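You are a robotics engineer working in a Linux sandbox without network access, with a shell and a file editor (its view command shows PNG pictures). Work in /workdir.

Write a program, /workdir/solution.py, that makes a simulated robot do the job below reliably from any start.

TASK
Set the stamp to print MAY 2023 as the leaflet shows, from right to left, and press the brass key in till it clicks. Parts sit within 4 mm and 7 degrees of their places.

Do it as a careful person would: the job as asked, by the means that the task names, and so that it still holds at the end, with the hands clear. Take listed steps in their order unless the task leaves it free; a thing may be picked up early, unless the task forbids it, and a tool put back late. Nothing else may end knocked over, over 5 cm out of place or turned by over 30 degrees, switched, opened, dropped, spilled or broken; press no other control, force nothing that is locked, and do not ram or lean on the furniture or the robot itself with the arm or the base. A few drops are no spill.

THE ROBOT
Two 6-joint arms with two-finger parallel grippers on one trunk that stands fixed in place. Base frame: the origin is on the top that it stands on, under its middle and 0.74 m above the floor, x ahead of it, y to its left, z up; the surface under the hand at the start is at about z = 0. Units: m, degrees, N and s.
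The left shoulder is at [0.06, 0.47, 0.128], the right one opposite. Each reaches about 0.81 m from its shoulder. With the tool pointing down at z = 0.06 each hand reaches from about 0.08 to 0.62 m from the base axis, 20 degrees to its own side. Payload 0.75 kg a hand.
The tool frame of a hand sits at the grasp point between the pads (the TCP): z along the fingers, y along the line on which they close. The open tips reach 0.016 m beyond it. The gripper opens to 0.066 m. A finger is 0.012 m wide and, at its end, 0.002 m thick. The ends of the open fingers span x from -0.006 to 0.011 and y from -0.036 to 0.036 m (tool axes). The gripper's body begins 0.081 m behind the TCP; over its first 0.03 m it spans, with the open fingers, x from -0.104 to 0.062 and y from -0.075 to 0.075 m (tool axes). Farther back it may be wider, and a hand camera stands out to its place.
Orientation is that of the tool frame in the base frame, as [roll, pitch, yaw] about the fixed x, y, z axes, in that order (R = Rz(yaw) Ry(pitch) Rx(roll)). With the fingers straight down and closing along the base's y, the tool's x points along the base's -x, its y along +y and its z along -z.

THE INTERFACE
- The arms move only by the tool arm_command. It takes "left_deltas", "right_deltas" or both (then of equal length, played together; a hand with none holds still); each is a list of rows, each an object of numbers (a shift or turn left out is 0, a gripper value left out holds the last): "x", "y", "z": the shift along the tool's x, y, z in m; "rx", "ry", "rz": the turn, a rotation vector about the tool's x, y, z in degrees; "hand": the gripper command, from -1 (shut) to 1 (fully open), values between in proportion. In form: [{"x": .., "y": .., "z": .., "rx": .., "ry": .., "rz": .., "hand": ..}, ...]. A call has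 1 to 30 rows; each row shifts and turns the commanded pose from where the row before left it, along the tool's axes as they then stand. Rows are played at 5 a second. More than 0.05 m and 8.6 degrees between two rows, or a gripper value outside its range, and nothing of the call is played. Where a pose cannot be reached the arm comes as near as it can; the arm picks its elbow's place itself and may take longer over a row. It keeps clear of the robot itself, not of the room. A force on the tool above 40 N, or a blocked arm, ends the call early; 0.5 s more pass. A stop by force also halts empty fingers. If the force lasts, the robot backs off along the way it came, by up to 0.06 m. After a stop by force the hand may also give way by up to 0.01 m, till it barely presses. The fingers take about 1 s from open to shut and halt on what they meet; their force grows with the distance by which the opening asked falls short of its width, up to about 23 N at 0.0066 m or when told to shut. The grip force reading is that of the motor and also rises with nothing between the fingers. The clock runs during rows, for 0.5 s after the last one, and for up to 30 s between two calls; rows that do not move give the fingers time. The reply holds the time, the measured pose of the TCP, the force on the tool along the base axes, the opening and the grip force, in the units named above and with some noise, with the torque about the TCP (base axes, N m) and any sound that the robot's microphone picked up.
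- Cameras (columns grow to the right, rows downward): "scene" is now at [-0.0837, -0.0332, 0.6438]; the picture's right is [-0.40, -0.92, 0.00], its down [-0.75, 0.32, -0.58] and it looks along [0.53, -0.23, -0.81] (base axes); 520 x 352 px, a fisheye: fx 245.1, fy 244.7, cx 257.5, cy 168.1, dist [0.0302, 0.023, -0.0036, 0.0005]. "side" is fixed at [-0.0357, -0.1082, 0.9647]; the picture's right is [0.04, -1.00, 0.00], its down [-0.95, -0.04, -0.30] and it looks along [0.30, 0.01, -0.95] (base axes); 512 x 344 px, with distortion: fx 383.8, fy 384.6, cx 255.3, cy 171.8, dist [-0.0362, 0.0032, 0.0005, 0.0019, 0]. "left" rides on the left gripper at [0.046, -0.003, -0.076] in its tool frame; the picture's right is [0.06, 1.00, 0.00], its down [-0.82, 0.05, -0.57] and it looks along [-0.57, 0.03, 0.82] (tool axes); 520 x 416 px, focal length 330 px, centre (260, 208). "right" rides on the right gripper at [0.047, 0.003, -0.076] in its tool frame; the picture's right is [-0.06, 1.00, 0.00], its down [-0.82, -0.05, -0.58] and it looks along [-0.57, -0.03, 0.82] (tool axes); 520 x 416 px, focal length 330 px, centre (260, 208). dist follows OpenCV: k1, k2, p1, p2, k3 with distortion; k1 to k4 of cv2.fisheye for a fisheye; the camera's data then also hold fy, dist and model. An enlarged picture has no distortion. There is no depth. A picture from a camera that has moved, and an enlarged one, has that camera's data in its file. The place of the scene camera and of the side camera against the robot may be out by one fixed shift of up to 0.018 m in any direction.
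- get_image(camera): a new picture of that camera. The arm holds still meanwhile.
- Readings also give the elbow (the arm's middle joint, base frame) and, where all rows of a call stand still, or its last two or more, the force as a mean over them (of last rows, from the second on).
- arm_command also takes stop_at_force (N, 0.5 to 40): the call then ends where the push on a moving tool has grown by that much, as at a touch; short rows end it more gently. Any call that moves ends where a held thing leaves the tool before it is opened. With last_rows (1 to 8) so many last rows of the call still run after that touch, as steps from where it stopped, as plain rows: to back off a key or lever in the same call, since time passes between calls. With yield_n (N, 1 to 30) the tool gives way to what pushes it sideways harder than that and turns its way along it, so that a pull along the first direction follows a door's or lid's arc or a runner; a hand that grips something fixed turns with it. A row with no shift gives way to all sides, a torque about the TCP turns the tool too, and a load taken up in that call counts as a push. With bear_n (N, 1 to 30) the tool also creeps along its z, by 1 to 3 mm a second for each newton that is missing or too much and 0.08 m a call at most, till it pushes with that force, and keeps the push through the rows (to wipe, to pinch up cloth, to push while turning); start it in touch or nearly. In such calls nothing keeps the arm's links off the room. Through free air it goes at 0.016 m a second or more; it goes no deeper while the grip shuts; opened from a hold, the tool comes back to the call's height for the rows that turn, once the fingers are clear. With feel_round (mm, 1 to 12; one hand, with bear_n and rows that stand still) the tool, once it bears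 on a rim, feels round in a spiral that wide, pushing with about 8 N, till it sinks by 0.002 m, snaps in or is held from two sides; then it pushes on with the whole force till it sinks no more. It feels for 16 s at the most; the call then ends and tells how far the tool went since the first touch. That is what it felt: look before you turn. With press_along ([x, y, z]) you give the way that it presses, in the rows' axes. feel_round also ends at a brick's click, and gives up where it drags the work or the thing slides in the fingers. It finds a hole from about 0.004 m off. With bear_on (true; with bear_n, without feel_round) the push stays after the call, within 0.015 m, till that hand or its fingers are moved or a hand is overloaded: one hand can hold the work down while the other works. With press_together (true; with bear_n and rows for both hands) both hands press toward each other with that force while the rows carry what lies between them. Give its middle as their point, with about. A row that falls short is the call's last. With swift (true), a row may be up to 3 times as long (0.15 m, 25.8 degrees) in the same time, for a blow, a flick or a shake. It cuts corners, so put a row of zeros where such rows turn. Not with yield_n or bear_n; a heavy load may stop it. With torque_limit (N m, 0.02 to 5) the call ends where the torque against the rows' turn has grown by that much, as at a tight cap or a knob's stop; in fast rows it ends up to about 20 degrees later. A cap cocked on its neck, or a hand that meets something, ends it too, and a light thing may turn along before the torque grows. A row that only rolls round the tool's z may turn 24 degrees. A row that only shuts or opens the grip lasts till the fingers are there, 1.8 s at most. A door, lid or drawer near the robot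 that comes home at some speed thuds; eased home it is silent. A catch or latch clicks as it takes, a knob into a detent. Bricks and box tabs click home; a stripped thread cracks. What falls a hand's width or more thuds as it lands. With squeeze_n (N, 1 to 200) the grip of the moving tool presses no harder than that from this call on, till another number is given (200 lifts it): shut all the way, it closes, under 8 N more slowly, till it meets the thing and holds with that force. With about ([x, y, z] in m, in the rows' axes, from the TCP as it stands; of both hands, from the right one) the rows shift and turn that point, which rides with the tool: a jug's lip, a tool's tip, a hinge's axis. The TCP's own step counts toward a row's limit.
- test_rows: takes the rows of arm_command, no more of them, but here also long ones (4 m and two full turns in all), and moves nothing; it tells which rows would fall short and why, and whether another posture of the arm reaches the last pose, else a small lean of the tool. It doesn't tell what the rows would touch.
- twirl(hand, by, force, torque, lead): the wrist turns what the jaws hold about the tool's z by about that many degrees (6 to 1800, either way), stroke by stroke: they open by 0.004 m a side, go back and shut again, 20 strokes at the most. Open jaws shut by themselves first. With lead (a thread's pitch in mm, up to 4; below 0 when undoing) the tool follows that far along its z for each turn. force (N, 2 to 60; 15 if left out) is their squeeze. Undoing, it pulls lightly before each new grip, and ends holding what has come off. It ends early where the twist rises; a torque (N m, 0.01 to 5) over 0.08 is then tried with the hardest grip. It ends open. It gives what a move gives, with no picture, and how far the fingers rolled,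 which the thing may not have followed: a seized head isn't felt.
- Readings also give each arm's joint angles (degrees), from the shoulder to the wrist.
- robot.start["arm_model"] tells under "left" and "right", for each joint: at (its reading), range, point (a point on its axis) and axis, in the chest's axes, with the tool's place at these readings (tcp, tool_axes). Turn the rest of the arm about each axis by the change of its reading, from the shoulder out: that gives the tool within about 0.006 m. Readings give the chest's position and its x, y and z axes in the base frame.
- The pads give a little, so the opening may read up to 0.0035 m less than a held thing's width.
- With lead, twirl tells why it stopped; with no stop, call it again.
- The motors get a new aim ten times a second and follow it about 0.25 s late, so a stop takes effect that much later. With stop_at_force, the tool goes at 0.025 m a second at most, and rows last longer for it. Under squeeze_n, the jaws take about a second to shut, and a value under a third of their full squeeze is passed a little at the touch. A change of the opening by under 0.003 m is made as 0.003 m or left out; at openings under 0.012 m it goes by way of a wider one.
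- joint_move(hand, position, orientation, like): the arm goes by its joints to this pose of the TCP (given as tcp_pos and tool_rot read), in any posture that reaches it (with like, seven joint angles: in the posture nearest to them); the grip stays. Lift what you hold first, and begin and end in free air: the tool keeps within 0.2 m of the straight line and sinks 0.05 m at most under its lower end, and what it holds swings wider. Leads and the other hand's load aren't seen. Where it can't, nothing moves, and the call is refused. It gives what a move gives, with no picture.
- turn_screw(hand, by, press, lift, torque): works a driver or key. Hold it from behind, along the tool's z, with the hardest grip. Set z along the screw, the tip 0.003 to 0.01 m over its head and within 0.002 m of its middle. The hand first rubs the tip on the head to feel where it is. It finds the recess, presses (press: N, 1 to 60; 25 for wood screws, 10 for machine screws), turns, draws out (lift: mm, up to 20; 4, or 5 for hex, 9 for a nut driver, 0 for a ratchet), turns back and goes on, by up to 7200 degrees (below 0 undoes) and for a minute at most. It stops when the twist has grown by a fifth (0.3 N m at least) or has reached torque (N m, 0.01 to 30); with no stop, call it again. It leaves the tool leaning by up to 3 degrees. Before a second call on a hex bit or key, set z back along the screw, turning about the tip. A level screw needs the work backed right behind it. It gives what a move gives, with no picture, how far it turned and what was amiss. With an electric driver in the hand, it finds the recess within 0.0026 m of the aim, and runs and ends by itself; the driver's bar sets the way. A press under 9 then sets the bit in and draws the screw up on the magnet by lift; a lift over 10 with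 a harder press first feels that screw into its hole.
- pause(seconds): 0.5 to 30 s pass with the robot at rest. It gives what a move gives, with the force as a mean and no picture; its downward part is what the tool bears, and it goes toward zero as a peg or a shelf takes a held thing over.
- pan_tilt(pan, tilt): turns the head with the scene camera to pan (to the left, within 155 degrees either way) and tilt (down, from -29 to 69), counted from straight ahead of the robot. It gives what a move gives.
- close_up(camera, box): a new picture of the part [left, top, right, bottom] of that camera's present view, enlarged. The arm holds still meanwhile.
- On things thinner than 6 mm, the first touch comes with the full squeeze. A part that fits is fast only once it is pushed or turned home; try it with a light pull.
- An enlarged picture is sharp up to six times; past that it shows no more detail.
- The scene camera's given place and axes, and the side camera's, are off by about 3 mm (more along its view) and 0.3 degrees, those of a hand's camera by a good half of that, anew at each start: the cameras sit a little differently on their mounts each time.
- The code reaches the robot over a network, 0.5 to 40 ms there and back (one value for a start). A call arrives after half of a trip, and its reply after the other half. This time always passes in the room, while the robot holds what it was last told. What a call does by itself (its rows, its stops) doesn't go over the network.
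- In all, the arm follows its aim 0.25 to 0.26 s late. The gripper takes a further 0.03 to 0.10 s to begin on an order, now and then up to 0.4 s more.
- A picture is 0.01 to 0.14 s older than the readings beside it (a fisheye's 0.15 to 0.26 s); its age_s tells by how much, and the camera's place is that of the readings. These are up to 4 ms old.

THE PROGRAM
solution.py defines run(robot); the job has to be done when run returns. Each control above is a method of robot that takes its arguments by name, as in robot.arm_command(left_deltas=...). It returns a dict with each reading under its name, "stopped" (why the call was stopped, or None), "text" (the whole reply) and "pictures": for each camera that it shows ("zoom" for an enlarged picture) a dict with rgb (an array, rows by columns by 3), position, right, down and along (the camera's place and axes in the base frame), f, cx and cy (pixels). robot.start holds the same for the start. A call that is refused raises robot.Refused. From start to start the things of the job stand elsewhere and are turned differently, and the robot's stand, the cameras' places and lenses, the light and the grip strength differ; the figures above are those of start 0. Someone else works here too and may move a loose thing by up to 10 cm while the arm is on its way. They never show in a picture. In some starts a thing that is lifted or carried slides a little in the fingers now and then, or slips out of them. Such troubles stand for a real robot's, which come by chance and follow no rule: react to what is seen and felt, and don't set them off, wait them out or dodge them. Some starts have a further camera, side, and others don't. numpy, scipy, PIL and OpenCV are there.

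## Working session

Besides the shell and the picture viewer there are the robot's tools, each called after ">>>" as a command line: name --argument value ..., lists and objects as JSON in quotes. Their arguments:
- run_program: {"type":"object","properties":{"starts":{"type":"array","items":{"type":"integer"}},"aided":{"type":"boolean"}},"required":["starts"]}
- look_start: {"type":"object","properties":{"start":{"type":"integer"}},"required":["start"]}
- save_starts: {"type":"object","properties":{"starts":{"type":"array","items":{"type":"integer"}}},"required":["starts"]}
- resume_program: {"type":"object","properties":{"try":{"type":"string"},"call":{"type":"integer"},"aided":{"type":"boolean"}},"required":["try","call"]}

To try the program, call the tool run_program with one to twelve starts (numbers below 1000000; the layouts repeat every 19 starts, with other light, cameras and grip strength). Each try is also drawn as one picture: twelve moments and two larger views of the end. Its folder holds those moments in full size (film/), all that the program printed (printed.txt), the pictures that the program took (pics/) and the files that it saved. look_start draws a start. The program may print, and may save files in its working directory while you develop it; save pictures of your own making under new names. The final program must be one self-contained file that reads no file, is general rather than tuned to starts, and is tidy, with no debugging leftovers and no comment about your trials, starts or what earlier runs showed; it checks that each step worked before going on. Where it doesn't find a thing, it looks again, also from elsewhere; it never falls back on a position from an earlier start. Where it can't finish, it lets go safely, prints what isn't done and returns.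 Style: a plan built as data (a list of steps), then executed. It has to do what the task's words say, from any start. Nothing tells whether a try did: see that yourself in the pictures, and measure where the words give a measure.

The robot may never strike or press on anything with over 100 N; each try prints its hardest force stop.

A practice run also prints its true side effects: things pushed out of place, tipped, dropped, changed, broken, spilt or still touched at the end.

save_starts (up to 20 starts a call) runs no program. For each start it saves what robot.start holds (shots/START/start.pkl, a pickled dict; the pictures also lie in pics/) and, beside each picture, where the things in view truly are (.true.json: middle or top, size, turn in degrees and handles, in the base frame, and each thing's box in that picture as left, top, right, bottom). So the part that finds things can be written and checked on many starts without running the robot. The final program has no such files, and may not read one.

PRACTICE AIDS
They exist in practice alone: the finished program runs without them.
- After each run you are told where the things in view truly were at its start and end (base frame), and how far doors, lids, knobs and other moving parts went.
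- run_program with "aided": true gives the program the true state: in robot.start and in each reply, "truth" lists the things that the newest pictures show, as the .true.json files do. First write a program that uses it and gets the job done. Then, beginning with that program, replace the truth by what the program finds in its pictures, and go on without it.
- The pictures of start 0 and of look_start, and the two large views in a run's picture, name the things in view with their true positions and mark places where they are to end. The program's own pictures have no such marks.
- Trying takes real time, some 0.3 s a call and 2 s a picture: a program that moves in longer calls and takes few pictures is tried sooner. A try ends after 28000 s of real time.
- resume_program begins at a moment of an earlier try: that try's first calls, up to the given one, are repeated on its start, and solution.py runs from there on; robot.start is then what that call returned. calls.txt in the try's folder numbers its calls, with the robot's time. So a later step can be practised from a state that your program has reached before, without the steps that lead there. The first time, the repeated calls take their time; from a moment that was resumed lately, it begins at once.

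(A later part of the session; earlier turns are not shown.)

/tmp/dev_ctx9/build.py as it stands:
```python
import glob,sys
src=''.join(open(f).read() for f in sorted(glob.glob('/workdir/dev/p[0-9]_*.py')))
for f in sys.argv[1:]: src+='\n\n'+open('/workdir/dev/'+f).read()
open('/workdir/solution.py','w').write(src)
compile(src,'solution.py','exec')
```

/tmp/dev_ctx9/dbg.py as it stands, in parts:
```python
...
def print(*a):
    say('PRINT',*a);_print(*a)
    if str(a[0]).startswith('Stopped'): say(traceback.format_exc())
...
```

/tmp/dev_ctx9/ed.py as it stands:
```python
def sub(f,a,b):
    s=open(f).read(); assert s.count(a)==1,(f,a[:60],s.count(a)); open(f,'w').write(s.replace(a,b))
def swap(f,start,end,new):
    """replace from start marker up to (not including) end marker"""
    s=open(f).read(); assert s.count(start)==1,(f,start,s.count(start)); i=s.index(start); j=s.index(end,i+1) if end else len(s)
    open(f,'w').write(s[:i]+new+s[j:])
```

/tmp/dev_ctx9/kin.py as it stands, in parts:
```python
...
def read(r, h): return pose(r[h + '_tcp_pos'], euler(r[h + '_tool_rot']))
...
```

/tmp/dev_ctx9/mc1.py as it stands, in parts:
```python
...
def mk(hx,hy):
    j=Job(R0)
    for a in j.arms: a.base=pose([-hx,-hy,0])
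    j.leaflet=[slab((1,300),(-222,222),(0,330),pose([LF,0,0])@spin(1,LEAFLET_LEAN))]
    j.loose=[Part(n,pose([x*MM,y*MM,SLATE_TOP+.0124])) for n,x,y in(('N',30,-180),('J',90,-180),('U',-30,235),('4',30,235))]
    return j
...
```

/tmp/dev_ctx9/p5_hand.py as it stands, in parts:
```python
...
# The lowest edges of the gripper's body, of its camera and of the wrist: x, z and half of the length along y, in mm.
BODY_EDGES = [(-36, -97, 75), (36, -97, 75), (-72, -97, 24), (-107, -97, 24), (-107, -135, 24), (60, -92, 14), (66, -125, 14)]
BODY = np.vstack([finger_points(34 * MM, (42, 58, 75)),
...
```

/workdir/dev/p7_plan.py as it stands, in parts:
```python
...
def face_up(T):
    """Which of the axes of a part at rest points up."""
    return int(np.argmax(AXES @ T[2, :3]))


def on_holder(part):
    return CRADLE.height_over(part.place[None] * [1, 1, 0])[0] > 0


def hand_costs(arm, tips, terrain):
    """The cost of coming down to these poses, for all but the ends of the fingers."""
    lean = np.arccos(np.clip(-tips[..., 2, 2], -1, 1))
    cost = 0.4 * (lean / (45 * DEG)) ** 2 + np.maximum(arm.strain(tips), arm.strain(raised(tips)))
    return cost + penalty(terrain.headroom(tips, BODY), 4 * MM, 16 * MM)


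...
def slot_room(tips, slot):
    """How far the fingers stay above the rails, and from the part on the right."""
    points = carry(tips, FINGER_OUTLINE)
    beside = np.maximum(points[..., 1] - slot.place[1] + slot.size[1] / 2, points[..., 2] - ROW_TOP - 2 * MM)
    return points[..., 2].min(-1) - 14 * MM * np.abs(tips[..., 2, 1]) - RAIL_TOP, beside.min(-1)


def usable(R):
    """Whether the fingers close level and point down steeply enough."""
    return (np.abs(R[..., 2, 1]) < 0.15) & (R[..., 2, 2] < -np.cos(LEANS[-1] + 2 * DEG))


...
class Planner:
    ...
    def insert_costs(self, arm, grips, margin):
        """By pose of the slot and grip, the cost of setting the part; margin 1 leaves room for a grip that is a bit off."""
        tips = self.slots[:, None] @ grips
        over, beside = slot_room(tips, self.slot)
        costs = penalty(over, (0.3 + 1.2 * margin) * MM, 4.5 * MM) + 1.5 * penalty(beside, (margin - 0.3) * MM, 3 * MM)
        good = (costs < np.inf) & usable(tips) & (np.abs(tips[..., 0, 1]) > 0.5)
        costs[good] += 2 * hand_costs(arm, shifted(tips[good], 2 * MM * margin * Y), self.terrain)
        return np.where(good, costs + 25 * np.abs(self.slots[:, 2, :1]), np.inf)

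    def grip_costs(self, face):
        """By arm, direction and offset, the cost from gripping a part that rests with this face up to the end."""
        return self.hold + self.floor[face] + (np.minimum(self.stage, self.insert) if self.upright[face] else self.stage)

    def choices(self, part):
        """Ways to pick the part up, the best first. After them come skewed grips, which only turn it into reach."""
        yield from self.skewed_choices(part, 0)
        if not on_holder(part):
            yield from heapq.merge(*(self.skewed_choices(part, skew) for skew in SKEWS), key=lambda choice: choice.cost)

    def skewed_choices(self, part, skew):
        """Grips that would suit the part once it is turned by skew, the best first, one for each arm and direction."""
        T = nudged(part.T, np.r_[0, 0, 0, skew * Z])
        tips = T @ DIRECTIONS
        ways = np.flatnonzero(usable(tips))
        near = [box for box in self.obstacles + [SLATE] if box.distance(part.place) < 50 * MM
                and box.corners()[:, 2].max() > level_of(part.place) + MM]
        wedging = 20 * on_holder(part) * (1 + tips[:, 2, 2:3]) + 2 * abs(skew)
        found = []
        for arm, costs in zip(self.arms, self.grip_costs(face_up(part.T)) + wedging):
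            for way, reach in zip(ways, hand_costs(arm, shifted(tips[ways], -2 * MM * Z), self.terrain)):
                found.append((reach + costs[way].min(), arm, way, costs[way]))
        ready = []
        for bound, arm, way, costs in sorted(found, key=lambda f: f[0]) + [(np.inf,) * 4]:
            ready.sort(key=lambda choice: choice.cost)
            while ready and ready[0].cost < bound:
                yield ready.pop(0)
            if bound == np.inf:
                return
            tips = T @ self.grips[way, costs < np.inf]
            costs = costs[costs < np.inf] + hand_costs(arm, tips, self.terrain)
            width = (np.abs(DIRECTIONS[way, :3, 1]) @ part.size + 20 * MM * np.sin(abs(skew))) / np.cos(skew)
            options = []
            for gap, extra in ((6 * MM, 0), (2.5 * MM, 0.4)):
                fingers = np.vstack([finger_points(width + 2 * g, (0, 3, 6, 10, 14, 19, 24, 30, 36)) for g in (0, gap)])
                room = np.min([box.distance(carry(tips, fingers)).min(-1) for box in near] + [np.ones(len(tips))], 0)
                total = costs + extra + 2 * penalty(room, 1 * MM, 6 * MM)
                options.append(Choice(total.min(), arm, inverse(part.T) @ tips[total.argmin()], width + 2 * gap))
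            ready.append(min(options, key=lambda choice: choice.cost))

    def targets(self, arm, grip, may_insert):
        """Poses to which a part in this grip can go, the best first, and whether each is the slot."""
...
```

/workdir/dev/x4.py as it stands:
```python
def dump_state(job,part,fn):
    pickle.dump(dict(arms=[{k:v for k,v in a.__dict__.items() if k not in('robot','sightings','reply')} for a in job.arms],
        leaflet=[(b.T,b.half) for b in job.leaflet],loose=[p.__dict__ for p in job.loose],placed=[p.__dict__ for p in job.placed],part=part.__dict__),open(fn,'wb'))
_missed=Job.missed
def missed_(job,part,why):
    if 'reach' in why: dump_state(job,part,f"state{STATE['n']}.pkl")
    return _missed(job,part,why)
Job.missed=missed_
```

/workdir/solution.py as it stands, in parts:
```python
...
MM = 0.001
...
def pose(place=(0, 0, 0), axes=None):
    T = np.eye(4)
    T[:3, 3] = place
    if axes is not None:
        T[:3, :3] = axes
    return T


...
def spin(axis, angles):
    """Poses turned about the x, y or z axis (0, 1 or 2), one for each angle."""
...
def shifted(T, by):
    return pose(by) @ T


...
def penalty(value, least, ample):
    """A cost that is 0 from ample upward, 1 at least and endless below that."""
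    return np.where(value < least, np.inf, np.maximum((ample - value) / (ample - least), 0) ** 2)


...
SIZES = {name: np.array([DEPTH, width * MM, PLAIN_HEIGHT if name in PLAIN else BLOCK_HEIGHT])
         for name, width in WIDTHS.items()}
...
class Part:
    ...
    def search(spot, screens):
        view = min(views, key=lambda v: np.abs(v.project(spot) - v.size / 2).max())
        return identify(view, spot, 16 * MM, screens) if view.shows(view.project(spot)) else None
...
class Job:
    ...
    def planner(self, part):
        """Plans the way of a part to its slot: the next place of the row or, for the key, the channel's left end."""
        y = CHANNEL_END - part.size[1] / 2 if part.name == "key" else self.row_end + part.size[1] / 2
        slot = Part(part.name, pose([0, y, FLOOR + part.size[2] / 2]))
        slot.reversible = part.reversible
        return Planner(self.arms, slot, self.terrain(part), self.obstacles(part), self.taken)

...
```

```bash
cd /workdir/dev; grep -n "PRINT" ../runs/039_start109/dbg.txt ../runs/039_start112/dbg.txt | cut -c1-150; n=$(grep -n "does not stand" ../runs/039_start109/dbg.txt | cut -d: -f1); sed -n "$((n-16)),$((n+22))p" ../runs/039_start109/dbg.txt | cut -c1-190; echo; n=$(grep -n "STOPPED" ../runs/039_start112/dbg.txt | head -1 | cut -d: -f1); sed -n "$((n-12)),$((n+16))p" ../runs/039_start112/dbg.txt | cut -c1-190
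```

```text
../runs/039_start109/dbg.txt:137:[940s #754] PRINT The 3 does not stand in its place; setting it again
../runs/039_start109/dbg.txt:177:[1132s #910] PRINT The key does not click; turning it over
../runs/039_start109/dbg.txt:206:[1330s #1069] PRINT The stamp is set to MAY 2023 and locked.
../runs/039_start109/dbg.txt:207:[1330s #1069] PRINT sim 1330 calls 1069 real 1812 cpu 149 MB 747
../runs/039_start112/dbg.txt:140:[912s #740] PRINT The key does not click; turning it over
../runs/039_start112/dbg.txt:156:[1011s #824] PRINT the left arm was stopped: stopped in row 6 (left hand): the held thing left the tool; the commande
../runs/039_start112/dbg.txt:188:[1173s #947] PRINT The key does not click; turning it over
../runs/039_start112/dbg.txt:213:[1324s #1078] PRINT The stamp is set to MAY 2023 and locked.
../runs/039_start112/dbg.txt:214:[1324s #1078] PRINT sim 1324 calls 1078 real 1811 cpu 162 MB 745
[833s #670]   held 3 0.18>0.22 slid [-0.   0.1  0.1 -0.1] at [ 88.9 100.7  50.2] lean 11 ERR [-0.1  0.7 -0.8] tilt 85 yaw 15.0
[840s #676]   lower 6 [ 0.2  0.2  0.7 -0.1 -0.   0.1] F [ 0.6 -1.4  8. ]
[853s #684] inspect right 3 -> 3 0.95 up [1. 0. 0.] [90.3 98.4 24. ] moved [ 0.3 -1.6 -0. ] {'J': -0.24} ERR [ 0.3  1.4 -0. ] tilt 90 yaw 15.0
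[865s #693]   shut right 0.0114 22.5
[867s #696]   held 3 0.62>0.54 slid [-0.2 -0.1 -0.2 -0.3] at [ 88.5  98.8 111.3] lean -50 ERR [-0.5  1.8  0.3] tilt 90 yaw 15.0
[876s #701]   held 3 0.54>0.52 slid [ 0.4  0.1 -0.4  0.5] at [90.6 -0.7 53. ] lean 40 ERR [ 0.6  0.3 -1.4] tilt 0 yaw -150.0
[883s #707]   lower 6 [ 0.2 -0.1  0.   0.2 -0.1  0. ] F [1.9 1.5 2.8]
[898s #715] inspect right 3 -> 3 0.94 up [ 0. -0.  1.] [90.3 -0.9 26.4] moved [ 0.3 -0.9  0. ] {'J': -0.28} ERR [1.3 0.1 0. ] tilt 0 yaw -150.0
[911s #727]   shut right 0.019 22.4
[913s #730]   held 3 0.50>0.58 slid [ 0.  -0.4  0.1 -0. ] at [ 88.9  -2.1 107.1] lean 0 ERR [-0.1 -0.1 -0.3] tilt 0 yaw -151.0
[924s #735]   held 3 0.58>0.75 slid [0.3 0.1 2.6 0.7] at [ 0.1 50.1 82.5] lean 0 ERR [0.1 0.1 0.1] tilt 1 yaw -90.0
[925s #737]   held 3 0.75>0.76 slid [ 0.  -0.1  0.2 -0.2] at [-0.3 50.  66.3] lean -1 ERR [ 0.7  0.  -0.1] tilt 0 yaw -90.0
[930s #741]   lower 3 [ 0.1 -0.6  0.7 -0.3  0.1  0.1] F [-0.9 -3.3  2.2]
[930s #742]   held 3 0.76>0.77 slid [-0.   0.   0.1 -0.7] at [-0.3 46.6 46.6] lean -1 ERR [-0.3  0.6  0.2] tilt 0 yaw -90.0
[937s #749] CHECK 3 1.15 [-0.2 47.1 46.4] ERR [0.8 0.1 0. ] tilt 0 yaw -91.0
[940s #754] CHECK 3 1.0 [-0.3 47.2 46.4] ERR [0.7 0.2 0. ] tilt 0 yaw -91.0
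[940s #754] PRINT The 3 does not stand in its place; setting it again
[941s #758] channel 3 (np.float64(1.23), array([-0.1, 47.5, 47.7]), array([-0., -0.,  1.]), 'ERR [0.9 0.5 1.3] tilt 0 yaw -91.0')
[953s #766]   shut right 0.019 21.4
[960s #772]   withdraw 5
[962s #774]   held 3 0.65>0.63 slid [-0.   0.  -0.   0.2] at [ -0.6  52.9 106.2] lean -2 ERR [0.4 0.9 0.8] tilt 1 yaw -90.0
[965s #778]   held 3 0.63>0.64 slid [ 0.  -0.1  0.3  0.1] at [ 0.7 50.8 85. ] lean 0 ERR [0.7 0.8 1.6] tilt 1 yaw -89.0
[967s #781]   held 3 0.64>0.67 slid [-0.   0.  -0.1  0.1] at [ 0.3 49.9 64.2] lean 0 ERR [0.3 0.9 1.8] tilt 2 yaw -89.0
[976s #789]   lower 6 [ 0.3  1.9  0.6  0.8 -0.2  0. ] F [-0.2  1.4 13.2]
[976s #790]   held 3 0.67>0.77 slid [-0.4  0.  -2.1 -3.5] at [ 0.1 48.9 48.1] lean 0 ERR [0.1 1.9 1.7] tilt 1 yaw -90.0
[984s #797] CHECK 3 1.11 [ 0.2 46.6 46.4] ERR [0.2 0.6 0. ] tilt 0 yaw -90.0
[996s #803] inspect right key -> key 0.75 up [ 0. -1.  0.] [  -6.7 -312.7    7. ] moved [-0.2 -0.2  0. ] {} ERR [ 0.3 -0.7 -0. ] tilt 90 yaw -17.0
[1009s #812]   shut right 0.019 22.5
[1011s #815]   held key -0.01>0.23 slid [0.1 0.2 0.1 1.1] at [  -5.9 -314.3  112.1] lean -50 ERR [ 3.1 -2.3  1.1] tilt 90 yaw -122.0
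[1021s #820]   held key 0.23>0.34 slid [-1.  -0.1  2.5 -1.3] at [ 89.6 -99.3  47.5] lean 39 ERR [ 0.6 -0.3 -0.5] tilt 178 yaw -45.0
[1028s #826]   held key 0.34>0.30 slid [-0.9 -0.2  1.  -1.5] at [  -0.5 -131.    49.6] lean 40 ERR [-0.5 -0.   0.6] tilt 177 yaw 15.0
[1036s #832]   lower 6 [-0.2 -0.2  0.8  0.1 -0.2 -0.1] F [ 2.  -1.   5.3]
[1047s #839] inspect right key -> key 0.77 up [-0.  0. -1.] [  -0.3 -130.7   24.5] moved [-0.3 -0.7 -0. ] {} ERR [-0.3  0.3 -0.5] tilt 180 yaw 15.0
[1058s #847]   shut right 0.019 22.1
[1059s #850]   held key 0.31>0.41 slid [-0.  -0.  -0.1 -0.8] at [  -1.1 -132.5  108. ] lean 5 ERR [ 0.9 -0.5 -0. ] tilt 180 yaw 15.0
[1070s #855]   held key 0.41>0.21 slid [-0.   0.1  0.3  0.5] at [ 1.5 64.7 82.8] lean 6 ERR [ 0.5  0.7 -0.2] tilt 179 yaw 90.0
[1072s #857]   held key 0.21>0.25 slid [ 0.  -0.2 -0.   0. ] at [-0.5 62.1 65.3] lean 6 ERR [0.5 0.1 0.3] tilt 179 yaw 90.0
[1080s #863]   lower 4 [ 0.2  0.2  0.1  0.1 -0.1  0.2] F [-0.7 -0.5  6.8]
[1080s #864]   held key 0.25>0.10 slid [ 0.  -0.1 -0.2 -0.4] at [-0.1 58.7 44.4] lean 5 ERR [-0.1  0.7 -0.6] tilt 180 yaw 90.0

[932s #756]   withdraw 5
[934s #758]   held key 0.16>0.27 slid [-0.1 -0.  -0.9 -3.5] at [ -0.9  66.3 106.3] lean 0 ERR [0.1 0.3 1.3] tilt 177 yaw -90.0
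[939s #763]   held key 0.27>0.25 slid [-0.   0.1  0.  -0.2] at [ 90.3 100.3  50.4] lean 4 ERR [0.3 0.3 0.4] tilt 179 yaw -45.0
[947s #770]   lower 7 [ 0.   0.  -0.  -0.1 -0.1  0. ] F [ 1.9 -1.4 15.7]
[953s #777] CHECK 3 0.9 [-0.2 46.4 46.4] ERR [-0.2  0.4  0. ] tilt 0 yaw -90.0
[958s #781] inspect left key -> key 0.66 up [-0. -0. -1.] [ 89.7 100.5  24.5] moved [-0.3  0.5  0. ] {} ERR [ 0.7  0.5 -0.5] tilt 180 yaw -45.0
[970s #790]   shut left 0.0131 19.6
[972s #793]   held key 0.32>0.34 slid [0.  0.  0.  0.1] at [ 89.1 102.7 107.2] lean -50 ERR [1.1 0.7 0.2] tilt 179 yaw -45.0
[980s #798]   held key 0.34>0.34 slid [ 0.   0.   0.1 -0.3] at [ 99.1 209.2  51.6] lean 40 ERR [0.1 0.2 0.6] tilt 90 yaw 135.0
[988s #804]   lower 6 [ 0.2  0.6  0.3 -0.3  0.  -0.1] F [ 2.6 -0.9  4.6]
[996s #811] inspect left key -> key 0.71 up [ 1.  0. -0.] [ 99.1 210.6  24. ] moved [-0.9  0.6 -0. ] {} ERR [ 0.1 -0.4 -0. ] tilt 90 yaw 135.0
[1006s #820]   shut left 0.0131 20.8
[1009s #822] STOPPED stopped in row 6 (left hand): the held thing left the tool; the commanded pose is now the measured one
[1011s #824] RESYNC
[1011s #824] PRINT the left arm was stopped: stopped in row 6 (left hand): the held thing left the tool; the commanded pose is now the measured one; looking again
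[1015s #834] survey 4(30,236|0.91) N(30,-180|1.26) U(-30,235|1.31) J(89,-180|0.86) key~(32,110|0.65)
[1037s #839] inspect left key -> key 0.72 up [-0. -1.  0.] [ 32.4 109.7  21. ] moved [ 0.2 -0.2  0. ] {} ERR [ 0.4 -0.3  0. ] tilt 90 yaw -172.0
[1049s #848]   shut left 0.0192 19.9
[1051s #851]   held key 0.33>0.42 slid [-0.   0.1 -0.  -0. ] at [ 33.  111.  105.8] lean -50 ERR [1.  0.  0.8] tilt 90 yaw -58.0
[1060s #856]   held key 0.42>0.05 slid [ 0.6  0.  -0.7  1.1] at [ 48.7 140.2  52. ] lean 40 ERR [1.7 1.2 4. ] tilt 178 yaw 30.0
[1069s #863]   lower 7 [-0.  -0.7  4.4 -0.8 -0.  -0.1] F [ 1.2  2.3 14.6]
[1081s #870] inspect left key -> key 0.7 up [-0.  0. -1.] [ 48.1 138.5  24.5] moved [-1.9 -1.5 -0. ] {} ERR [ 0.1  0.5 -0.5] tilt 180 yaw 30.0
[1102s #883]   settle 7 [-0.4  0.1  0.5  0.2  0.1 -0.1]
[1103s #884]   shut left 0.0192 20.1
[1105s #887]   held key 0.33>0.38 slid [-0.   0.1 -0.1 -1. ] at [ 46.5 139.8 105.3] lean -5 ERR [0.5 0.8 0.3] tilt 180 yaw 30.0
[1110s #891]   held key 0.38>0.44 slid [ 0.  -0.   0.2  0.4] at [-0.8 63.5 84. ] lean -4 ERR [0.2 0.5 0. ] tilt 179 yaw -90.0
[1112s #893]   held key 0.44>0.43 slid [ 0.  -0.1  0.   0.2] at [-1.3 61.4 64.6] lean -4 ERR [-0.3  0.4 -0.4] tilt 179 yaw -90.0
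[1121s #902]   lower 4 [-0.  -1.  -0.2 -0.2 -0.2  0.1] F [ 0.9 -2.1  7.1]
[1121s #903]   held key 0.43>0.18 slid [-0.   0.  -0.3 -0.6] at [-0.3 58.5 44.2] lean -5 ERR [-0.3  0.5 -0.8] tilt 180 yaw -90.0
```

```bash
cd /workdir/dev; cat > /tmp/e2.py <<'EOF'
from ed import *
f='p7_plan.py'
swap(f,'''        tips = self.slots[:, None] @ grips
''','''    def grip_costs''','''        def by_grip(tips):
            over, beside = slot_room(tips, self.slot)
            costs = penalty(over, (0.3 + 1.2 * margin) * MM, 4.5 * MM) + 1.5 * penalty(beside, (margin - 0.3) * MM, 3 * MM)
            good = (costs < np.inf) & usable(tips) & (np.abs(tips[..., 0, 1]) > 0.5)
            costs[good] += 2 * hand_costs(arm, shifted(tips[good], 2 * MM * margin * Y), self.terrain)
            return np.where(good, costs, np.inf)
        return np.array([by_grip(slot @ grips) + 25 * abs(slot[2, 0]) for slot in self.slots])

''')
EOF
PYTHONPATH=. python3 /tmp/e2.py; sed -n '/def insert_costs/,/def grip_costs/p' p7_plan.py; cat > y7.py <<'EOF'
from mc1 import *
import resource
j=mk(.2,-.025)
for n in ('M','key','spacer'):
    t=time.time();P=j.planner(Part(n,pose([0,0,.5])));print(n,time.time()-t,resource.getrusage(0).ru_maxrss//1024)
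    c=next(P.choices(Part(n,pose([.09,.1,.014+SIZES[n][2]/2]))));print(c.cost,len(P.targets(c.arm,c.grip,True)),[s for _,s in P.targets(c.arm,c.grip,True)[:5]])
    print(len(P.targets(c.arm,c.grip@spin(2,np.pi/2),True)))
EOF
python3 y7.py; python3 build.py dbg.py x4.py; awk 'length>125' ../solution.py | head -3 | cut -c1-100
```

```text
    def insert_costs(self, arm, grips, margin):
        """By pose of the slot and grip, the cost of setting the part; margin 1 leaves room for a grip that is a bit off."""
        def by_grip(tips):
            over, beside = slot_room(tips, self.slot)
            costs = penalty(over, (0.3 + 1.2 * margin) * MM, 4.5 * MM) + 1.5 * penalty(beside, (margin - 0.3) * MM, 3 * MM)
            good = (costs < np.inf) & usable(tips) & (np.abs(tips[..., 0, 1]) > 0.5)
            costs[good] += 2 * hand_costs(arm, shifted(tips[good], 2 * MM * margin * Y), self.terrain)
            return np.where(good, costs, np.inf)
        return np.array([by_grip(slot @ grips) + 25 * abs(slot[2, 0]) for slot in self.slots])

    def grip_costs(self, face):
M 1.1868600845336914 294
0.8180927316442113 171 [np.True_, np.True_, np.True_, np.False_, np.False_]
0
key 1.5127549171447754 352
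1.250319704345209 173 [np.True_, np.True_, np.True_, np.False_, np.False_]
169
spacer 0.9099586009979248 366
2.0454185315136852 206 [np.True_, np.True_, np.True_, np.False_, np.False_]
0
BODY_EDGES = [(-36, -97, 75), (36, -97, 75), (-72, -97, 24), (-107, -97, 24), (-107, -135, 24), (60,
NAMES={'letter m':'M','letter a':'A','letter y':'Y','figure two':'2','figure zero':'0','figure three
    c=[(np.array(t['centre'])-STATE['holder'],t) for t in STATE['truth'] or [] if NAMES.get(t['name'
```

>>> run_program --starts '[114,116,117,119,121,122]' --aided true

```text
start 114: the program ran to its end; ended at 682 s after 522 calls; force stops 0; side effects: none; picture: runs/040_start114/film.png
truly, at the start (base frame, m): letter m block middle [0.233, 0.006, 0.027], turned -62.0 degrees; letter a block middle [0.369, 0.053, 0.027], turned 33.0 degrees; letter y block middle [0.253, -0.071, 0.027], turned 169.0 degrees; blank spacer middle [0.456, -0.034, 0.005], turned -33.0 degrees; figure two block middle [0.428, 0.118, 0.027], turned -134.0 degrees; figure zero block middle [0.279, -0.386, 0.013], turned -94.0 degrees; figure two block middle [0.186, 0.097, 0.013], turned 53.0 degrees; figure three block middle [0.391, -0.068, 0.027], turned 161.0 degrees; locking key middle [0.451, -0.209, 0.007], turned -179.0 degrees; figure four block middle [0.33, 0.16, 0.027], turned -92.0 degrees; letter u block middle [0.27, 0.16, 0.027], turned -87.0 degrees; type holder middle [0.3, -0.075, 0.03], turned -90.0 degrees; letter n block middle [0.33, -0.255, 0.027], turned -91.0 degrees; typesetting slate middle [0.33, -0.075, 0.011], turned -90.0 degrees; letter j block middle [0.39, -0.255, 0.027], turned -89.0 degrees; stamp leaflet middle [0.605, -0.064, 0.133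], turned -89.0 degrees
truly, at the end (base frame, m): letter m block middle [0.3, -0.131, 0.047], turned -90.0 degrees; letter a block middle [0.3, -0.112, 0.047], turned -90.0 degrees; letter y block middle [0.3, -0.095, 0.047], turned -90.0 degrees; blank spacer middle [0.3, -0.082, 0.045], turned 90.0 degrees; figure two block middle [0.3, -0.043, 0.047], turned -90.0 degrees; figure zero block middle [0.3, -0.057, 0.047], turned 90.0 degrees; figure two block middle [0.3, -0.071, 0.047], turned -90.0 degrees; figure three block middle [0.3, -0.03, 0.047], turned -90.0 degrees; locking key middle [0.3, -0.016, 0.045], turned 90.0 degrees; letter n block middle [0.33, -0.255, 0.027], turned -91.0 degrees; red ink pad lid middle [0.175, 0.597, 0.008], turned -73.0 degrees; letter j block middle [0.39, -0.255, 0.027], turned -89.0 degrees; ink pad block middle [0.26, 0.672, 0.013], turned -90.0 degrees; blue ink pad lid middle [0.175, 0.672, 0.008], turned -88.0 degrees; letter u block middle [0.27, 0.16, 0.027], turned -87.0 degrees; figure four block middle [0.33, 0.16, 0.027], turned -92.0 degrees
the spacer is not where it was; looking again
The stamp is set to MAY 2023 and locked.
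sim 682 calls 522 real 989 cpu 99 MB 389

start 116: the program ran to its end; ended at 928 s after 733 calls; force stops 0; side effects: none; picture: runs/040_start116/film.png
truly, at the start (base frame, m): letter m block middle [0.365, -0.089, 0.027], turned -43.0 degrees; letter a block middle [0.19, 0.232, 0.009], turned -80.0 degrees; letter y block middle [0.398, -0.051, 0.027], turned -171.0 degrees; blank spacer middle [0.266, 0.262, 0.005], turned 177.0 degrees; figure two block middle [0.189, -0.126, 0.013], turned 41.0 degrees; figure zero block middle [0.433, 0.027, 0.027], turned 161.0 degrees; figure two block middle [0.254, -0.117, 0.027], turned -75.0 degrees; figure three block middle [0.222, -0.188, 0.027], turned 67.0 degrees; locking key middle [0.308, -0.126, 0.021], turned -61.0 degrees; letter n block middle [0.33, -0.205, 0.027], turned -91.0 degrees; letter j block middle [0.39, -0.205, 0.027], turned -89.0 degrees; type holder middle [0.3, -0.025, 0.03], turned -90.0 degrees; typesetting slate middle [0.33, -0.025, 0.011], turned -90.0 degrees; figure four block middle [0.33, 0.21, 0.027], turned -92.0 degrees; letter u block middle [0.27, 0.21, 0.027], turned -87.0 degrees; stamp leaflet middle [0.598, 0.012, 0.133], turned -91.0 degrees
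truly, at the end (base frame, m): letter m block middle [0.299, -0.082, 0.047], turned -90.0 degrees; letter a block middle [0.299, -0.062, 0.047], turned -90.0 degrees; letter y block middle [0.299, -0.045, 0.047], turned -90.0 degrees; blank spacer middle [0.299, -0.033, 0.045], turned -90.0 degrees; figure two block middle [0.299, 0.007, 0.047], turned -90.0 degrees; figure zero block middle [0.299, -0.007, 0.047], turned 90.0 degrees; figure two block middle [0.299, -0.021, 0.047], turned -90.0 degrees; figure three block middle [0.299, 0.02, 0.047], turned -90.0 degrees; locking key middle [0.3, 0.034, 0.045], turned -90.0 degrees; letter u block middle [0.27, 0.21, 0.027], turned -87.0 degrees; figure four block middle [0.33, 0.21, 0.027], turned -92.0 degrees; red ink pad lid middle [0.175, 0.647, 0.008], turned -73.0 degrees; letter n block middle [0.33, -0.205, 0.027], turned -91.0 degrees; letter j block middle [0.39, -0.205, 0.027], turned -89.0 degrees; ink pad block middle [0.26, 0.722, 0.013], turned -90.0 degrees; blue ink pad lid middle [0.175, 0.722, 0.008], turned -88.0 degrees
The key does not click; turning it over
The stamp is set to MAY 2023 and locked.
sim 928 calls 733 real 1265 cpu 109 MB 389

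start 117: the program ran to its end; ended at 864 s after 689 calls; force stops 0; side effects: none; picture: runs/040_start117/film.png
truly, at the start (base frame, m): letter m block middle [0.202, -0.08, 0.013], turned 156.0 degrees; letter a block middle [0.424, 0.168, 0.027], turned 141.0 degrees; letter y block middle [0.432, 0.001, 0.027], turned -129.0 degrees; blank spacer middle [0.408, -0.11, 0.025], turned -17.0 degrees; figure two block middle [0.319, -0.323, 0.013], turned -123.0 degrees; figure zero block middle [0.379, 0.01, 0.027], turned -17.0 degrees; figure two block middle [0.379, -0.047, 0.027], turned 81.0 degrees; figure three block middle [0.465, -0.193, 0.01], turned -70.0 degrees; locking key middle [0.222, -0.205, 0.021], turned 154.0 degrees; type holder middle [0.3, -0.025, 0.03], turned -90.0 degrees; typesetting slate middle [0.33, -0.025, 0.011], turned -90.0 degrees; letter n block middle [0.33, -0.205, 0.027], turned -91.0 degrees; letter j block middle [0.39, -0.205, 0.027], turned -89.0 degrees; letter u block middle [0.27, 0.21, 0.027], turned -88.0 degrees; figure four block middle [0.33, 0.21, 0.027], turned -92.0 degrees; stamp leaflet middle [0.597, -0.035, 0.133], turned -92.0 degrees
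truly, at the end (base frame, m): letter m block middle [0.3, -0.082, 0.047], turned -90.0 degrees; letter a block middle [0.301, -0.062, 0.047], turned -90.0 degrees; letter y block middle [0.3, -0.045, 0.047], turned -90.0 degrees; blank spacer middle [0.3, -0.032, 0.045], turned -90.0 degrees; figure two block middle [0.3, 0.007, 0.047], turned -90.0 degrees; figure zero block middle [0.301, -0.007, 0.047], turned -90.0 degrees; figure two block middle [0.3, -0.021, 0.047], turned -90.0 degrees; figure three block middle [0.301, 0.02, 0.047], turned -90.0 degrees; locking key middle [0.3, 0.034, 0.045], turned -90.0 degrees; letter u block middle [0.27, 0.21, 0.027], turned -88.0 degrees; figure four block middle [0.33, 0.21, 0.027], turned -92.0 degrees; letter n block middle [0.33, -0.205, 0.027], turned -91.0 degrees; red ink pad lid middle [0.175, 0.647, 0.008], turned -73.0 degrees; letter j block middle [0.39, -0.205, 0.027], turned -89.0 degrees; ink pad block middle [0.26, 0.722, 0.013], turned -90.0 degrees; blue ink pad lid middle [0.175, 0.722, 0.008], turned -88.0 degrees
The key does not click; turning it over
The stamp is set to MAY 2023 and locked.
sim 864 calls 689 real 1203 cpu 108 MB 389

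start 119: the program ran to its end; ended at 889 s after 722 calls; force stops 0; side effects: none; picture: runs/040_start119/film.png
truly, at the start (base frame, m): letter m block middle [0.189, -0.028, 0.01], turned 77.0 degrees; letter a block middle [0.396, 0.132, 0.027], turned 97.0 degrees; letter y block middle [0.227, -0.228, 0.027], turned 174.0 degrees; blank spacer middle [0.39, -0.088, 0.025], turned 174.0 degrees; figure two block middle [0.432, -0.033, 0.027], turned 154.0 degrees; figure zero block middle [0.432, -0.139, 0.027], turned 174.0 degrees; figure two block middle [0.266, 0.054, 0.027], turned -107.0 degrees; figure three block middle [0.207, -0.285, 0.013], turned -57.0 degrees; locking key middle [0.269, -0.385, 0.007], turned 5.0 degrees; cloth middle [0.436, 0.675, 0.019], its own corners [[0.516, 0.665, 0.001], [0.472, 0.584, 0.003], [0.328, 0.609, 0.022], [0.461, 0.732, 0.003]], 23% lying open; ink pad block middle [0.26, 0.672, 0.013], turned -90.0 degrees; red ink pad lid middle [0.175, 0.597, 0.008], turned -73.0 degrees; letter n block middle [0.33, -0.255, 0.027], turned -91.0 degrees; letter j block middle [0.39, -0.255, 0.027], turned -89.0 degrees; blue ink pad lid middle [0.175, 0.672, 0.008], turned -88.0 degrees; figure four block middle [0.33, 0.16, 0.027], turned -92.0 degrees
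truly, at the end (base frame, m): letter m block middle [0.3, -0.131, 0.047], turned -90.0 degrees; letter a block middle [0.3, -0.112, 0.047], turned -90.0 degrees; letter y block middle [0.3, -0.095, 0.047], turned -90.0 degrees; blank spacer middle [0.3, -0.082, 0.045], turned 90.0 degrees; figure two block middle [0.3, -0.043, 0.047], turned -90.0 degrees; figure zero block middle [0.3, -0.057, 0.047], turned -90.0 degrees; figure two block middle [0.3, -0.071, 0.047], turned -90.0 degrees; figure three block middle [0.3, -0.03, 0.047], turned -90.0 degrees; locking key middle [0.3, -0.015, 0.045], turned 90.0 degrees; letter n block middle [0.33, -0.255, 0.027], turned -91.0 degrees; red ink pad lid middle [0.175, 0.597, 0.008], turned -73.0 degrees; letter j block middle [0.39, -0.255, 0.027], turned -89.0 degrees; ink pad block middle [0.26, 0.672, 0.013], turned -90.0 degrees; blue ink pad lid middle [0.175, 0.672, 0.008], turned -88.0 degrees; letter u block middle [0.27, 0.16, 0.027], turned -88.0 degrees; figure four block middle [0.33, 0.16, 0.027], turned -92.0 degrees
The key does not click; turning it over
The stamp is set to MAY 2023 and locked.
sim 889 calls 722 real 1193 cpu 106 MB 389

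start 121: the program ran to its end; ended at 733 s after 580 calls; force stops 0; side effects: none; picture: runs/040_start121/film.png
truly, at the start (base frame, m): letter m block middle [0.411, 0.152, 0.027], turned 123.0 degrees; letter a block middle [0.385, -0.103, 0.027], turned -82.0 degrees; letter y block middle [0.338, -0.16, 0.027], turned -10.0 degrees; blank spacer middle [0.297, 0.11, 0.025], turned -134.0 degrees; figure two block middle [0.18, -0.069, 0.007], turned -95.0 degrees; figure zero block middle [0.466, -0.115, 0.01], turned -61.0 degrees; figure two block middle [0.365, 0.159, 0.027], turned 159.0 degrees; figure three block middle [0.437, 0.107, 0.027], turned -28.0 degrees; locking key middle [0.185, -0.155, 0.007], turned 89.0 degrees; letter n block middle [0.33, -0.205, 0.027], turned -91.0 degrees; letter j block middle [0.39, -0.205, 0.027], turned -89.0 degrees; figure four block middle [0.33, 0.21, 0.027], turned -92.0 degrees; letter u block middle [0.27, 0.21, 0.027], turned -88.0 degrees; type holder middle [0.3, -0.025, 0.03], turned -90.0 degrees; typesetting slate middle [0.33, -0.025, 0.011], turned -90.0 degrees; stamp leaflet middle [0.597, 0.012, 0.133], turned -93.0 degrees
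truly, at the end (base frame, m): letter m block middle [0.3, -0.082, 0.047], turned -90.0 degrees; letter a block middle [0.3, -0.062, 0.047], turned -90.0 degrees; letter y block middle [0.3, -0.045, 0.047], turned -90.0 degrees; blank spacer middle [0.3, -0.032, 0.045], turned 90.0 degrees; figure two block middle [0.3, 0.007, 0.047], turned -90.0 degrees; figure zero block middle [0.3, -0.007, 0.047], turned 90.0 degrees; figure two block middle [0.3, -0.021, 0.047], turned -90.0 degrees; figure three block middle [0.3, 0.02, 0.047], turned -90.0 degrees; locking key middle [0.3, 0.034, 0.045], turned 90.0 degrees; letter u block middle [0.27, 0.21, 0.027], turned -88.0 degrees; figure four block middle [0.33, 0.21, 0.027], turned -92.0 degrees; letter n block middle [0.33, -0.205, 0.027], turned -91.0 degrees; red ink pad lid middle [0.175, 0.647, 0.008], turned -73.0 degrees; letter j block middle [0.39, -0.205, 0.027], turned -89.0 degrees; ink pad block middle [0.26, 0.722, 0.013], turned -90.0 degrees; blue ink pad lid middle [0.175, 0.722, 0.008], turned -88.0 degrees
The stamp is set to MAY 2023 and locked.
sim 733 calls 580 real 997 cpu 91 MB 388

start 122: the program ran to its end; ended at 911 s after 715 calls; force stops 0; side effects: none; picture: runs/040_start122/film.png
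truly, at the start (base frame, m): letter m block middle [0.325, 0.046, 0.027], turned -130.0 degrees; letter a block middle [0.245, -0.14, 0.027], turned -105.0 degrees; letter y block middle [0.334, -0.063, 0.027], turned -113.0 degrees; blank spacer middle [0.326, 0.108, 0.025], turned 133.0 degrees; figure two block middle [0.132, 0.134, 0.027], turned -126.0 degrees; figure zero block middle [0.292, -0.322, 0.013], turned 144.0 degrees; figure two block middle [0.145, 0.178, 0.027], turned -80.0 degrees; figure three block middle [0.125, -0.003, 0.027], turned -44.0 degrees; locking key middle [0.328, -0.205, 0.021], turned -85.0 degrees; stamp leaflet middle [0.509, -0.037, 0.133], turned -88.0 degrees; letter j block middle [0.29, -0.205, 0.027], turned -89.0 degrees; letter n block middle [0.23, -0.205, 0.027], turned -91.0 degrees; type holder middle [0.2, -0.025, 0.03], turned -90.0 degrees; figure four block middle [0.23, 0.21, 0.027], turned -92.0 degrees; typesetting slate middle [0.23, -0.025, 0.011], turned -90.0 degrees; letter u block middle [0.17, 0.21, 0.027], turned -87.0 degrees
truly, at the end (base frame, m): letter m block middle [0.2, -0.081, 0.047], turned -90.0 degrees; letter a block middle [0.2, -0.062, 0.047], turned -90.0 degrees; letter y block middle [0.2, -0.045, 0.047], turned -90.0 degrees; blank spacer middle [0.2, -0.032, 0.045], turned 90.0 degrees; figure two block middle [0.2, 0.007, 0.047], turned -90.0 degrees; figure zero block middle [0.2, -0.007, 0.047], turned -90.0 degrees; figure two block middle [0.2, -0.021, 0.047], turned -90.0 degrees; figure three block middle [0.2, 0.02, 0.047], turned -90.0 degrees; locking key middle [0.2, 0.034, 0.045], turned 90.0 degrees; figure four block middle [0.23, 0.21, 0.027], turned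 -92.0 degrees; letter j block middle [0.29, -0.205, 0.027], turned -89.0 degrees; letter n block middle [0.23, -0.205, 0.027], turned -91.0 degrees; letter u block middle [0.17, 0.21, 0.027], turned -87.0 degrees; cloth middle [0.336, 0.725, 0.019], its own corners [[0.415, 0.715, 0.001], [0.371, 0.634, 0.003], [0.228, 0.659, 0.022], [0.36, 0.782, 0.003]], 23% lying open; red ink pad lid middle [0.075, 0.647, 0.008], turned -73.0 degrees; ink pad block middle [0.16, 0.722, 0.013], turned -90.0 degrees
The key does not click; turning it over
the right arm was stopped: stopped in row 7 (right hand): the held thing left the tool; the commanded pose is now the measured one; looking again
the left arm was stopped: stopped in row 7 (left hand): the held thing left the tool; the commanded pose is now the measured one; looking again
The stamp is set to MAY 2023 and locked.
sim 911 calls 715 real 1305 cpu 155 MB 389
```

```bash
cd /workdir/dev; n=$(grep -n "does not click" ../runs/040_start122/dbg.txt | head -1 | cut -d: -f1); sed -n "$n,\$p" ../runs/040_start122/dbg.txt | cut -c1-200; echo; grep -B3 "STOPPED.*left the tool" ../runs/0[23]*/dbg.txt ../runs/040*/dbg.txt | grep "shut\|STOPPED\|held" | cut -c9-130 | tail -50
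```

```text
[580s #490] PRINT The key does not click; turning it over
[592s #498]   shut left 0.0189 32.7
[599s #504]   withdraw 5
[600s #506]   held key 0.15>0.28 slid [-0.   0.  -0.2 -1.2] at [ -0.3  68.  106.3] lean 0 ERR [-0.3  2.   0.3] tilt 179 yaw -90.0
[607s #511]   held key 0.28>0.21 slid [-0.   0.1 -0.3 -1. ] at [ 90.1 100.4  51. ] lean 2 ERR [ 0.1  1.4 -0. ] tilt 180 yaw 165.0
[614s #517]   lower 6 [ 0.2 -0.1  1.2 -0.  -0.  -0.1] F [ 0.  -1.5  8.2]
[623s #524] CHECK 3 0.93 [-0.3 46.5 46.4] ERR [0.7 1.5 0. ] tilt 0 yaw -90.0
[628s #528] inspect left key -> key 0.75 up [-0. -0. -1.] [ 91.4 100.8  24.5] moved [ 1.4  0.8 -0. ] {} ERR [ 1.4  1.8 -0.5] tilt 180 yaw 165.0
[641s #538]   shut left 0.0129 32.9
[643s #541]   held key 0.24>0.27 slid [-0.1 -0.  -0.   0.2] at [ 89.2 100.7 109.7] lean -50 ERR [ 0.2  1.7 -0.3] tilt 179 yaw 165.0
[652s #546]   held key 0.27>0.22 slid [-0.2 -0.2  0.3 -0.2] at [120.9 150.2  49. ] lean 40 ERR [0.9 1.2 0. ] tilt 90 yaw -15.0
[658s #552]   lower 6 [ 0.1 -0.3  0.2 -0.4 -0.   0.2] F [2.5 1.2 8.2]
[672s #560] inspect right key -> key 0.59 up [ 1. -0. -0.] [121.2 149.5  24. ] moved [ 1.2 -0.5 -0. ] {} ERR [ 0.2  1.5 -0. ] tilt 90 yaw -15.0
[691s #575]   settle 9 [ 0.   0.1 -0.9 -0.3  0.2 -0.1]
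[692s #576]   shut right 0.0129 33.0
[695s #578] STOPPED stopped in row 7 (right hand): the held thing left the tool; the commanded pose is now the measured one
[697s #580] RESYNC
[697s #580] PRINT the right arm was stopped: stopped in row 7 (right hand): the held thing left the tool; the commanded pose is now the measured one; looking again
[702s #590] survey 4(30,236|0.89) N(30,-180|1.26) U(-30,235|1.22) J(90,-180|0.86) key~(37,126|0.76)
[730s #595] inspect left key -> key 0.82 up [-0. -1.  0.] [ 36.8 126.1  21. ] moved [-0.1 -0.1 -0. ] {} ERR [-0.2  1.1 -0. ] tilt 90 yaw -83.0
[747s #605]   shut left 0.0189 32.8
[749s #608]   held key 0.25>0.29 slid [-0.1 -0.   0.2 -0.4] at [ 35.9 126.2 109.3] lean 35 ERR [ 0.9  1.2 -0.7] tilt 90 yaw 146.0
[759s #614]   held key 0.29>0.46 slid [ 0.1  0.1  0.1 -1. ] at [91.4 99.  50.9] lean -55 ERR [ 0.4  1.  -0.1] tilt 1 yaw 45.0
[766s #620]   lower 6 [-0.8  0.2  0.6  0.1  0.2  0.1] F [-3.5  3.6  2.6]
[776s #627] inspect left key -> key 0.71 up [-0.  0. -1.] [ 89.1 100.9  24.5] moved [-0.9  0.9 -0. ] {} ERR [ 0.1  1.9 -0.5] tilt 0 yaw 45.0
[792s #636]   shut left 0.0189 33.2
[795s #638] STOPPED stopped in row 7 (left hand): the held thing left the tool; the commanded pose is now the measured one
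[797s #640] RESYNC
[797s #640] PRINT the left arm was stopped: stopped in row 7 (left hand): the held thing left the tool; the commanded pose is now the measured one; looking again
[801s #650] survey 4(30,236|0.87) N(30,-180|1.24) U(-30,235|1.25) J(89,-180|0.86) key~(46,50|0.67)
[825s #655] inspect left key -> key 0.8 up [ 0. -1.  0.] [46.6 50.1 21. ] moved [0.3 0.3 0. ] {} ERR [0.6 1.1 0. ] tilt 90 yaw 143.0
[838s #664]   shut left 0.0189 32.9
[841s #667]   held key 0.34>0.33 slid [ 0.   0.1  0.  -0.5] at [ 47.4  50.3 104.8] lean -50 ERR [ 0.4  1.3 -0.2] tilt 90 yaw 152.0
[850s #672]   held key 0.33>0.38 slid [-0.4  0.1  1.2  0.3] at [ 90.1 100.1  49.8] lean 40 ERR [ 0.1  1.1 -1.2] tilt 1 yaw -120.0
[857s #678]   lower 6 [ 0.2  0.6  0.5 -0.  -0.1  0. ] F [ 2.1 -0.8  2.9]
[869s #685] inspect left key -> key 0.71 up [-0.  0. -1.] [ 90.8 100.8  24.5] moved [ 0.8  0.8 -0. ] {} ERR [-0.2  1.8 -0.5] tilt 0 yaw -120.0
[886s #695]   shut left 0.0189 32.8
[888s #698]   held key 0.16>0.17 slid [-0.   0.1 -0.  -0.7] at [ 90.7 100.3 102. ] lean -5 ERR [ 0.7  1.3 -0. ] tilt 0 yaw -120.0
[895s #702]   held key 0.17>0.37 slid [ 0.   0.1  0.2 -0. ] at [ 1.2 63.5 84.6] lean -4 ERR [ 0.2  1.5 -0.4] tilt 1 yaw 90.0
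[896s #704]   held key 0.37>0.40 slid [-0.  -0.1  0.  -0. ] at [ 0.2 62.2 65.3] lean -4 ERR [0.2 1.2 0.3] tilt 1 yaw 90.0
[903s #710] HEARD arm_command snap
[903s #710]   lower 5 [-0.5  0.5  0.5  0.1  0.1 -0.2] F [-2.4  4.8 12.4]
[903s #711]   held key 0.40>0.17 slid [-0.  -0.  -0.4 -0.6] at [-0.2 59.8 44.9] lean -4 ERR [-0.2  0.8 -0.1] tilt 0 yaw 90.0
[911s #715] PRINT The stamp is set to MAY 2023 and locked.
[911s #715] PRINT sim 911 calls 715 real 1305 cpu 155 MB 389

029_start43/dbg.txt-[1246s #953]   shut right 0.0187 32.5
029_start43/dbg.txt:[1248s #955] STOPPED stopped in row 7 (right hand): the held thing left the tool; the commanded pose i
030_start48/dbg.txt-[243s #194]   shut left 0.0189 21.7
030_start48/dbg.txt:[244s #196] STOPPED stopped in row 2 (left hand): the held thing left the tool; the commanded pose is 
031_start57/dbg.txt-[268s #203]   shut right 0.0188 33.0
031_start57/dbg.txt-[270s #206]   held spacer 0.31>0.44 slid [-0.2 -0.2  0.5  0.6] at [156.8  39.3 104.5] lean 15 ERR [ 0.
031_start57/dbg.txt:[273s #208] STOPPED stopped in row 9 (right hand): the held thing left the tool; the commanded pose is
039_start112/dbg.txt-[1006s #820]   shut left 0.0131 20.8
039_start112/dbg.txt:[1009s #822] STOPPED stopped in row 6 (left hand): the held thing left the tool; the commanded pose i
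040_start122/dbg.txt-[692s #576]   shut right 0.0129 33.0
040_start122/dbg.txt:[695s #578] STOPPED stopped in row 7 (right hand): the held thing left the tool; the commanded pose i
040_start122/dbg.txt-[792s #636]   shut left 0.0189 33.2
040_start122/dbg.txt:[795s #638] STOPPED stopped in row 7 (left hand): the held thing left the tool; the commanded pose is
```

```bash
cd /workdir/dev; python3 - <<'EOF'
from ed import *
sub('p5_hand.py','''BODY_EDGES = [(-36, -97, 75), (36, -97, 75), (-72, -97, 24), (-107, -97, 24), (-107, -135, 24), (60, -92, 14), (66, -125, 14)]''',
'''BODY_EDGES = [(-36, -97, 75), (36, -97, 75), (-72, -97, 24), (-107, -97, 24), (-107, -135, 24),
              (60, -92, 14), (66, -125, 14)]''')
s=open('p7_plan.py').read()
s=s.replace('''        wedging = 20 * on_holder(part) * (1 + tips[:, 2, 2:3]) + 2 * abs(skew)
''','''        wedging = 20 * on_holder(part) * (1 + tips[:, 2, 2:3])
''').replace("self.grip_costs(face_up(part.T)) + wedging):","self.grip_costs(face_up(part.T)) + wedging + 2 * abs(skew)):")
open('p7_plan.py','w').write(s)
EOF
python3 build.py; cp ../solution.py ../final_v2.py; cd ..; awk '{print length}' solution.py | sort -n | tail -1; wc -l solution.py; grep -n "open(\|pickle\|truth\|dbg\|import \|print(" solution.py; python3 - <<'EOF'
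import ast,re
src=open('/workdir/solution.py').read();t=ast.parse(src)
names=set()
for n in ast.walk(t):
    if isinstance(n,(ast.FunctionDef,ast.ClassDef)): names.add(n.name)
for n in t.body:
    if isinstance(n,ast.Assign):
        for x in ast.walk(n.targets[0]):
            if isinstance(x,ast.Name): names.add(x.id)
print('used once:',[n for n in names if len(re.findall(r'\b'+n+r'\b',src))<2])
print([l.strip() for l in src.split('\n') if re.search(r'(#|""").*\b(trial|starts? \d|run \d|earlier run|tried|showed|layout)',l,re.I)])
EOF
cd dev; python3 y7.py
```

```text
125
1937 solution.py
7:import contextlib
8:import copy
9:import heapq
10:import itertools
11:from collections import namedtuple
13:import cv2
14:import numpy as np
15:from numpy.lib.stride_tricks import sliding_window_view
16:from scipy.spatial.transform import Rotation
1802:            print(f"The {part.name} does not stand in its place; setting it again")
1839:                print(f"{setback}; looking again")
1854:            print("The key does not click; turning it over")
1933:            print(f"Stopped: {trouble}. Not done: {', '.join(title for title, *_ in PLAN[number:])}.")
1937:    print("The stamp is set to MAY 2023 and locked.")
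used once: ['__getattr__']
['for name in PLAIN:      # their depth and height are so alike that each box is tried both ways round', '"""Notes that nothing came of a part\'s place, so that others are tried first."""']
M 0.8864729404449463 294
0.8180927316442113 171 [np.True_, np.True_, np.True_, np.False_, np.False_]
0
key 1.4504830837249756 359
1.250319704345209 173 [np.True_, np.True_, np.True_, np.False_, np.False_]
169
spacer 0.9090094566345215 360
2.0454185315136852 206 [np.True_, np.True_, np.True_, np.False_, np.False_]
0
```

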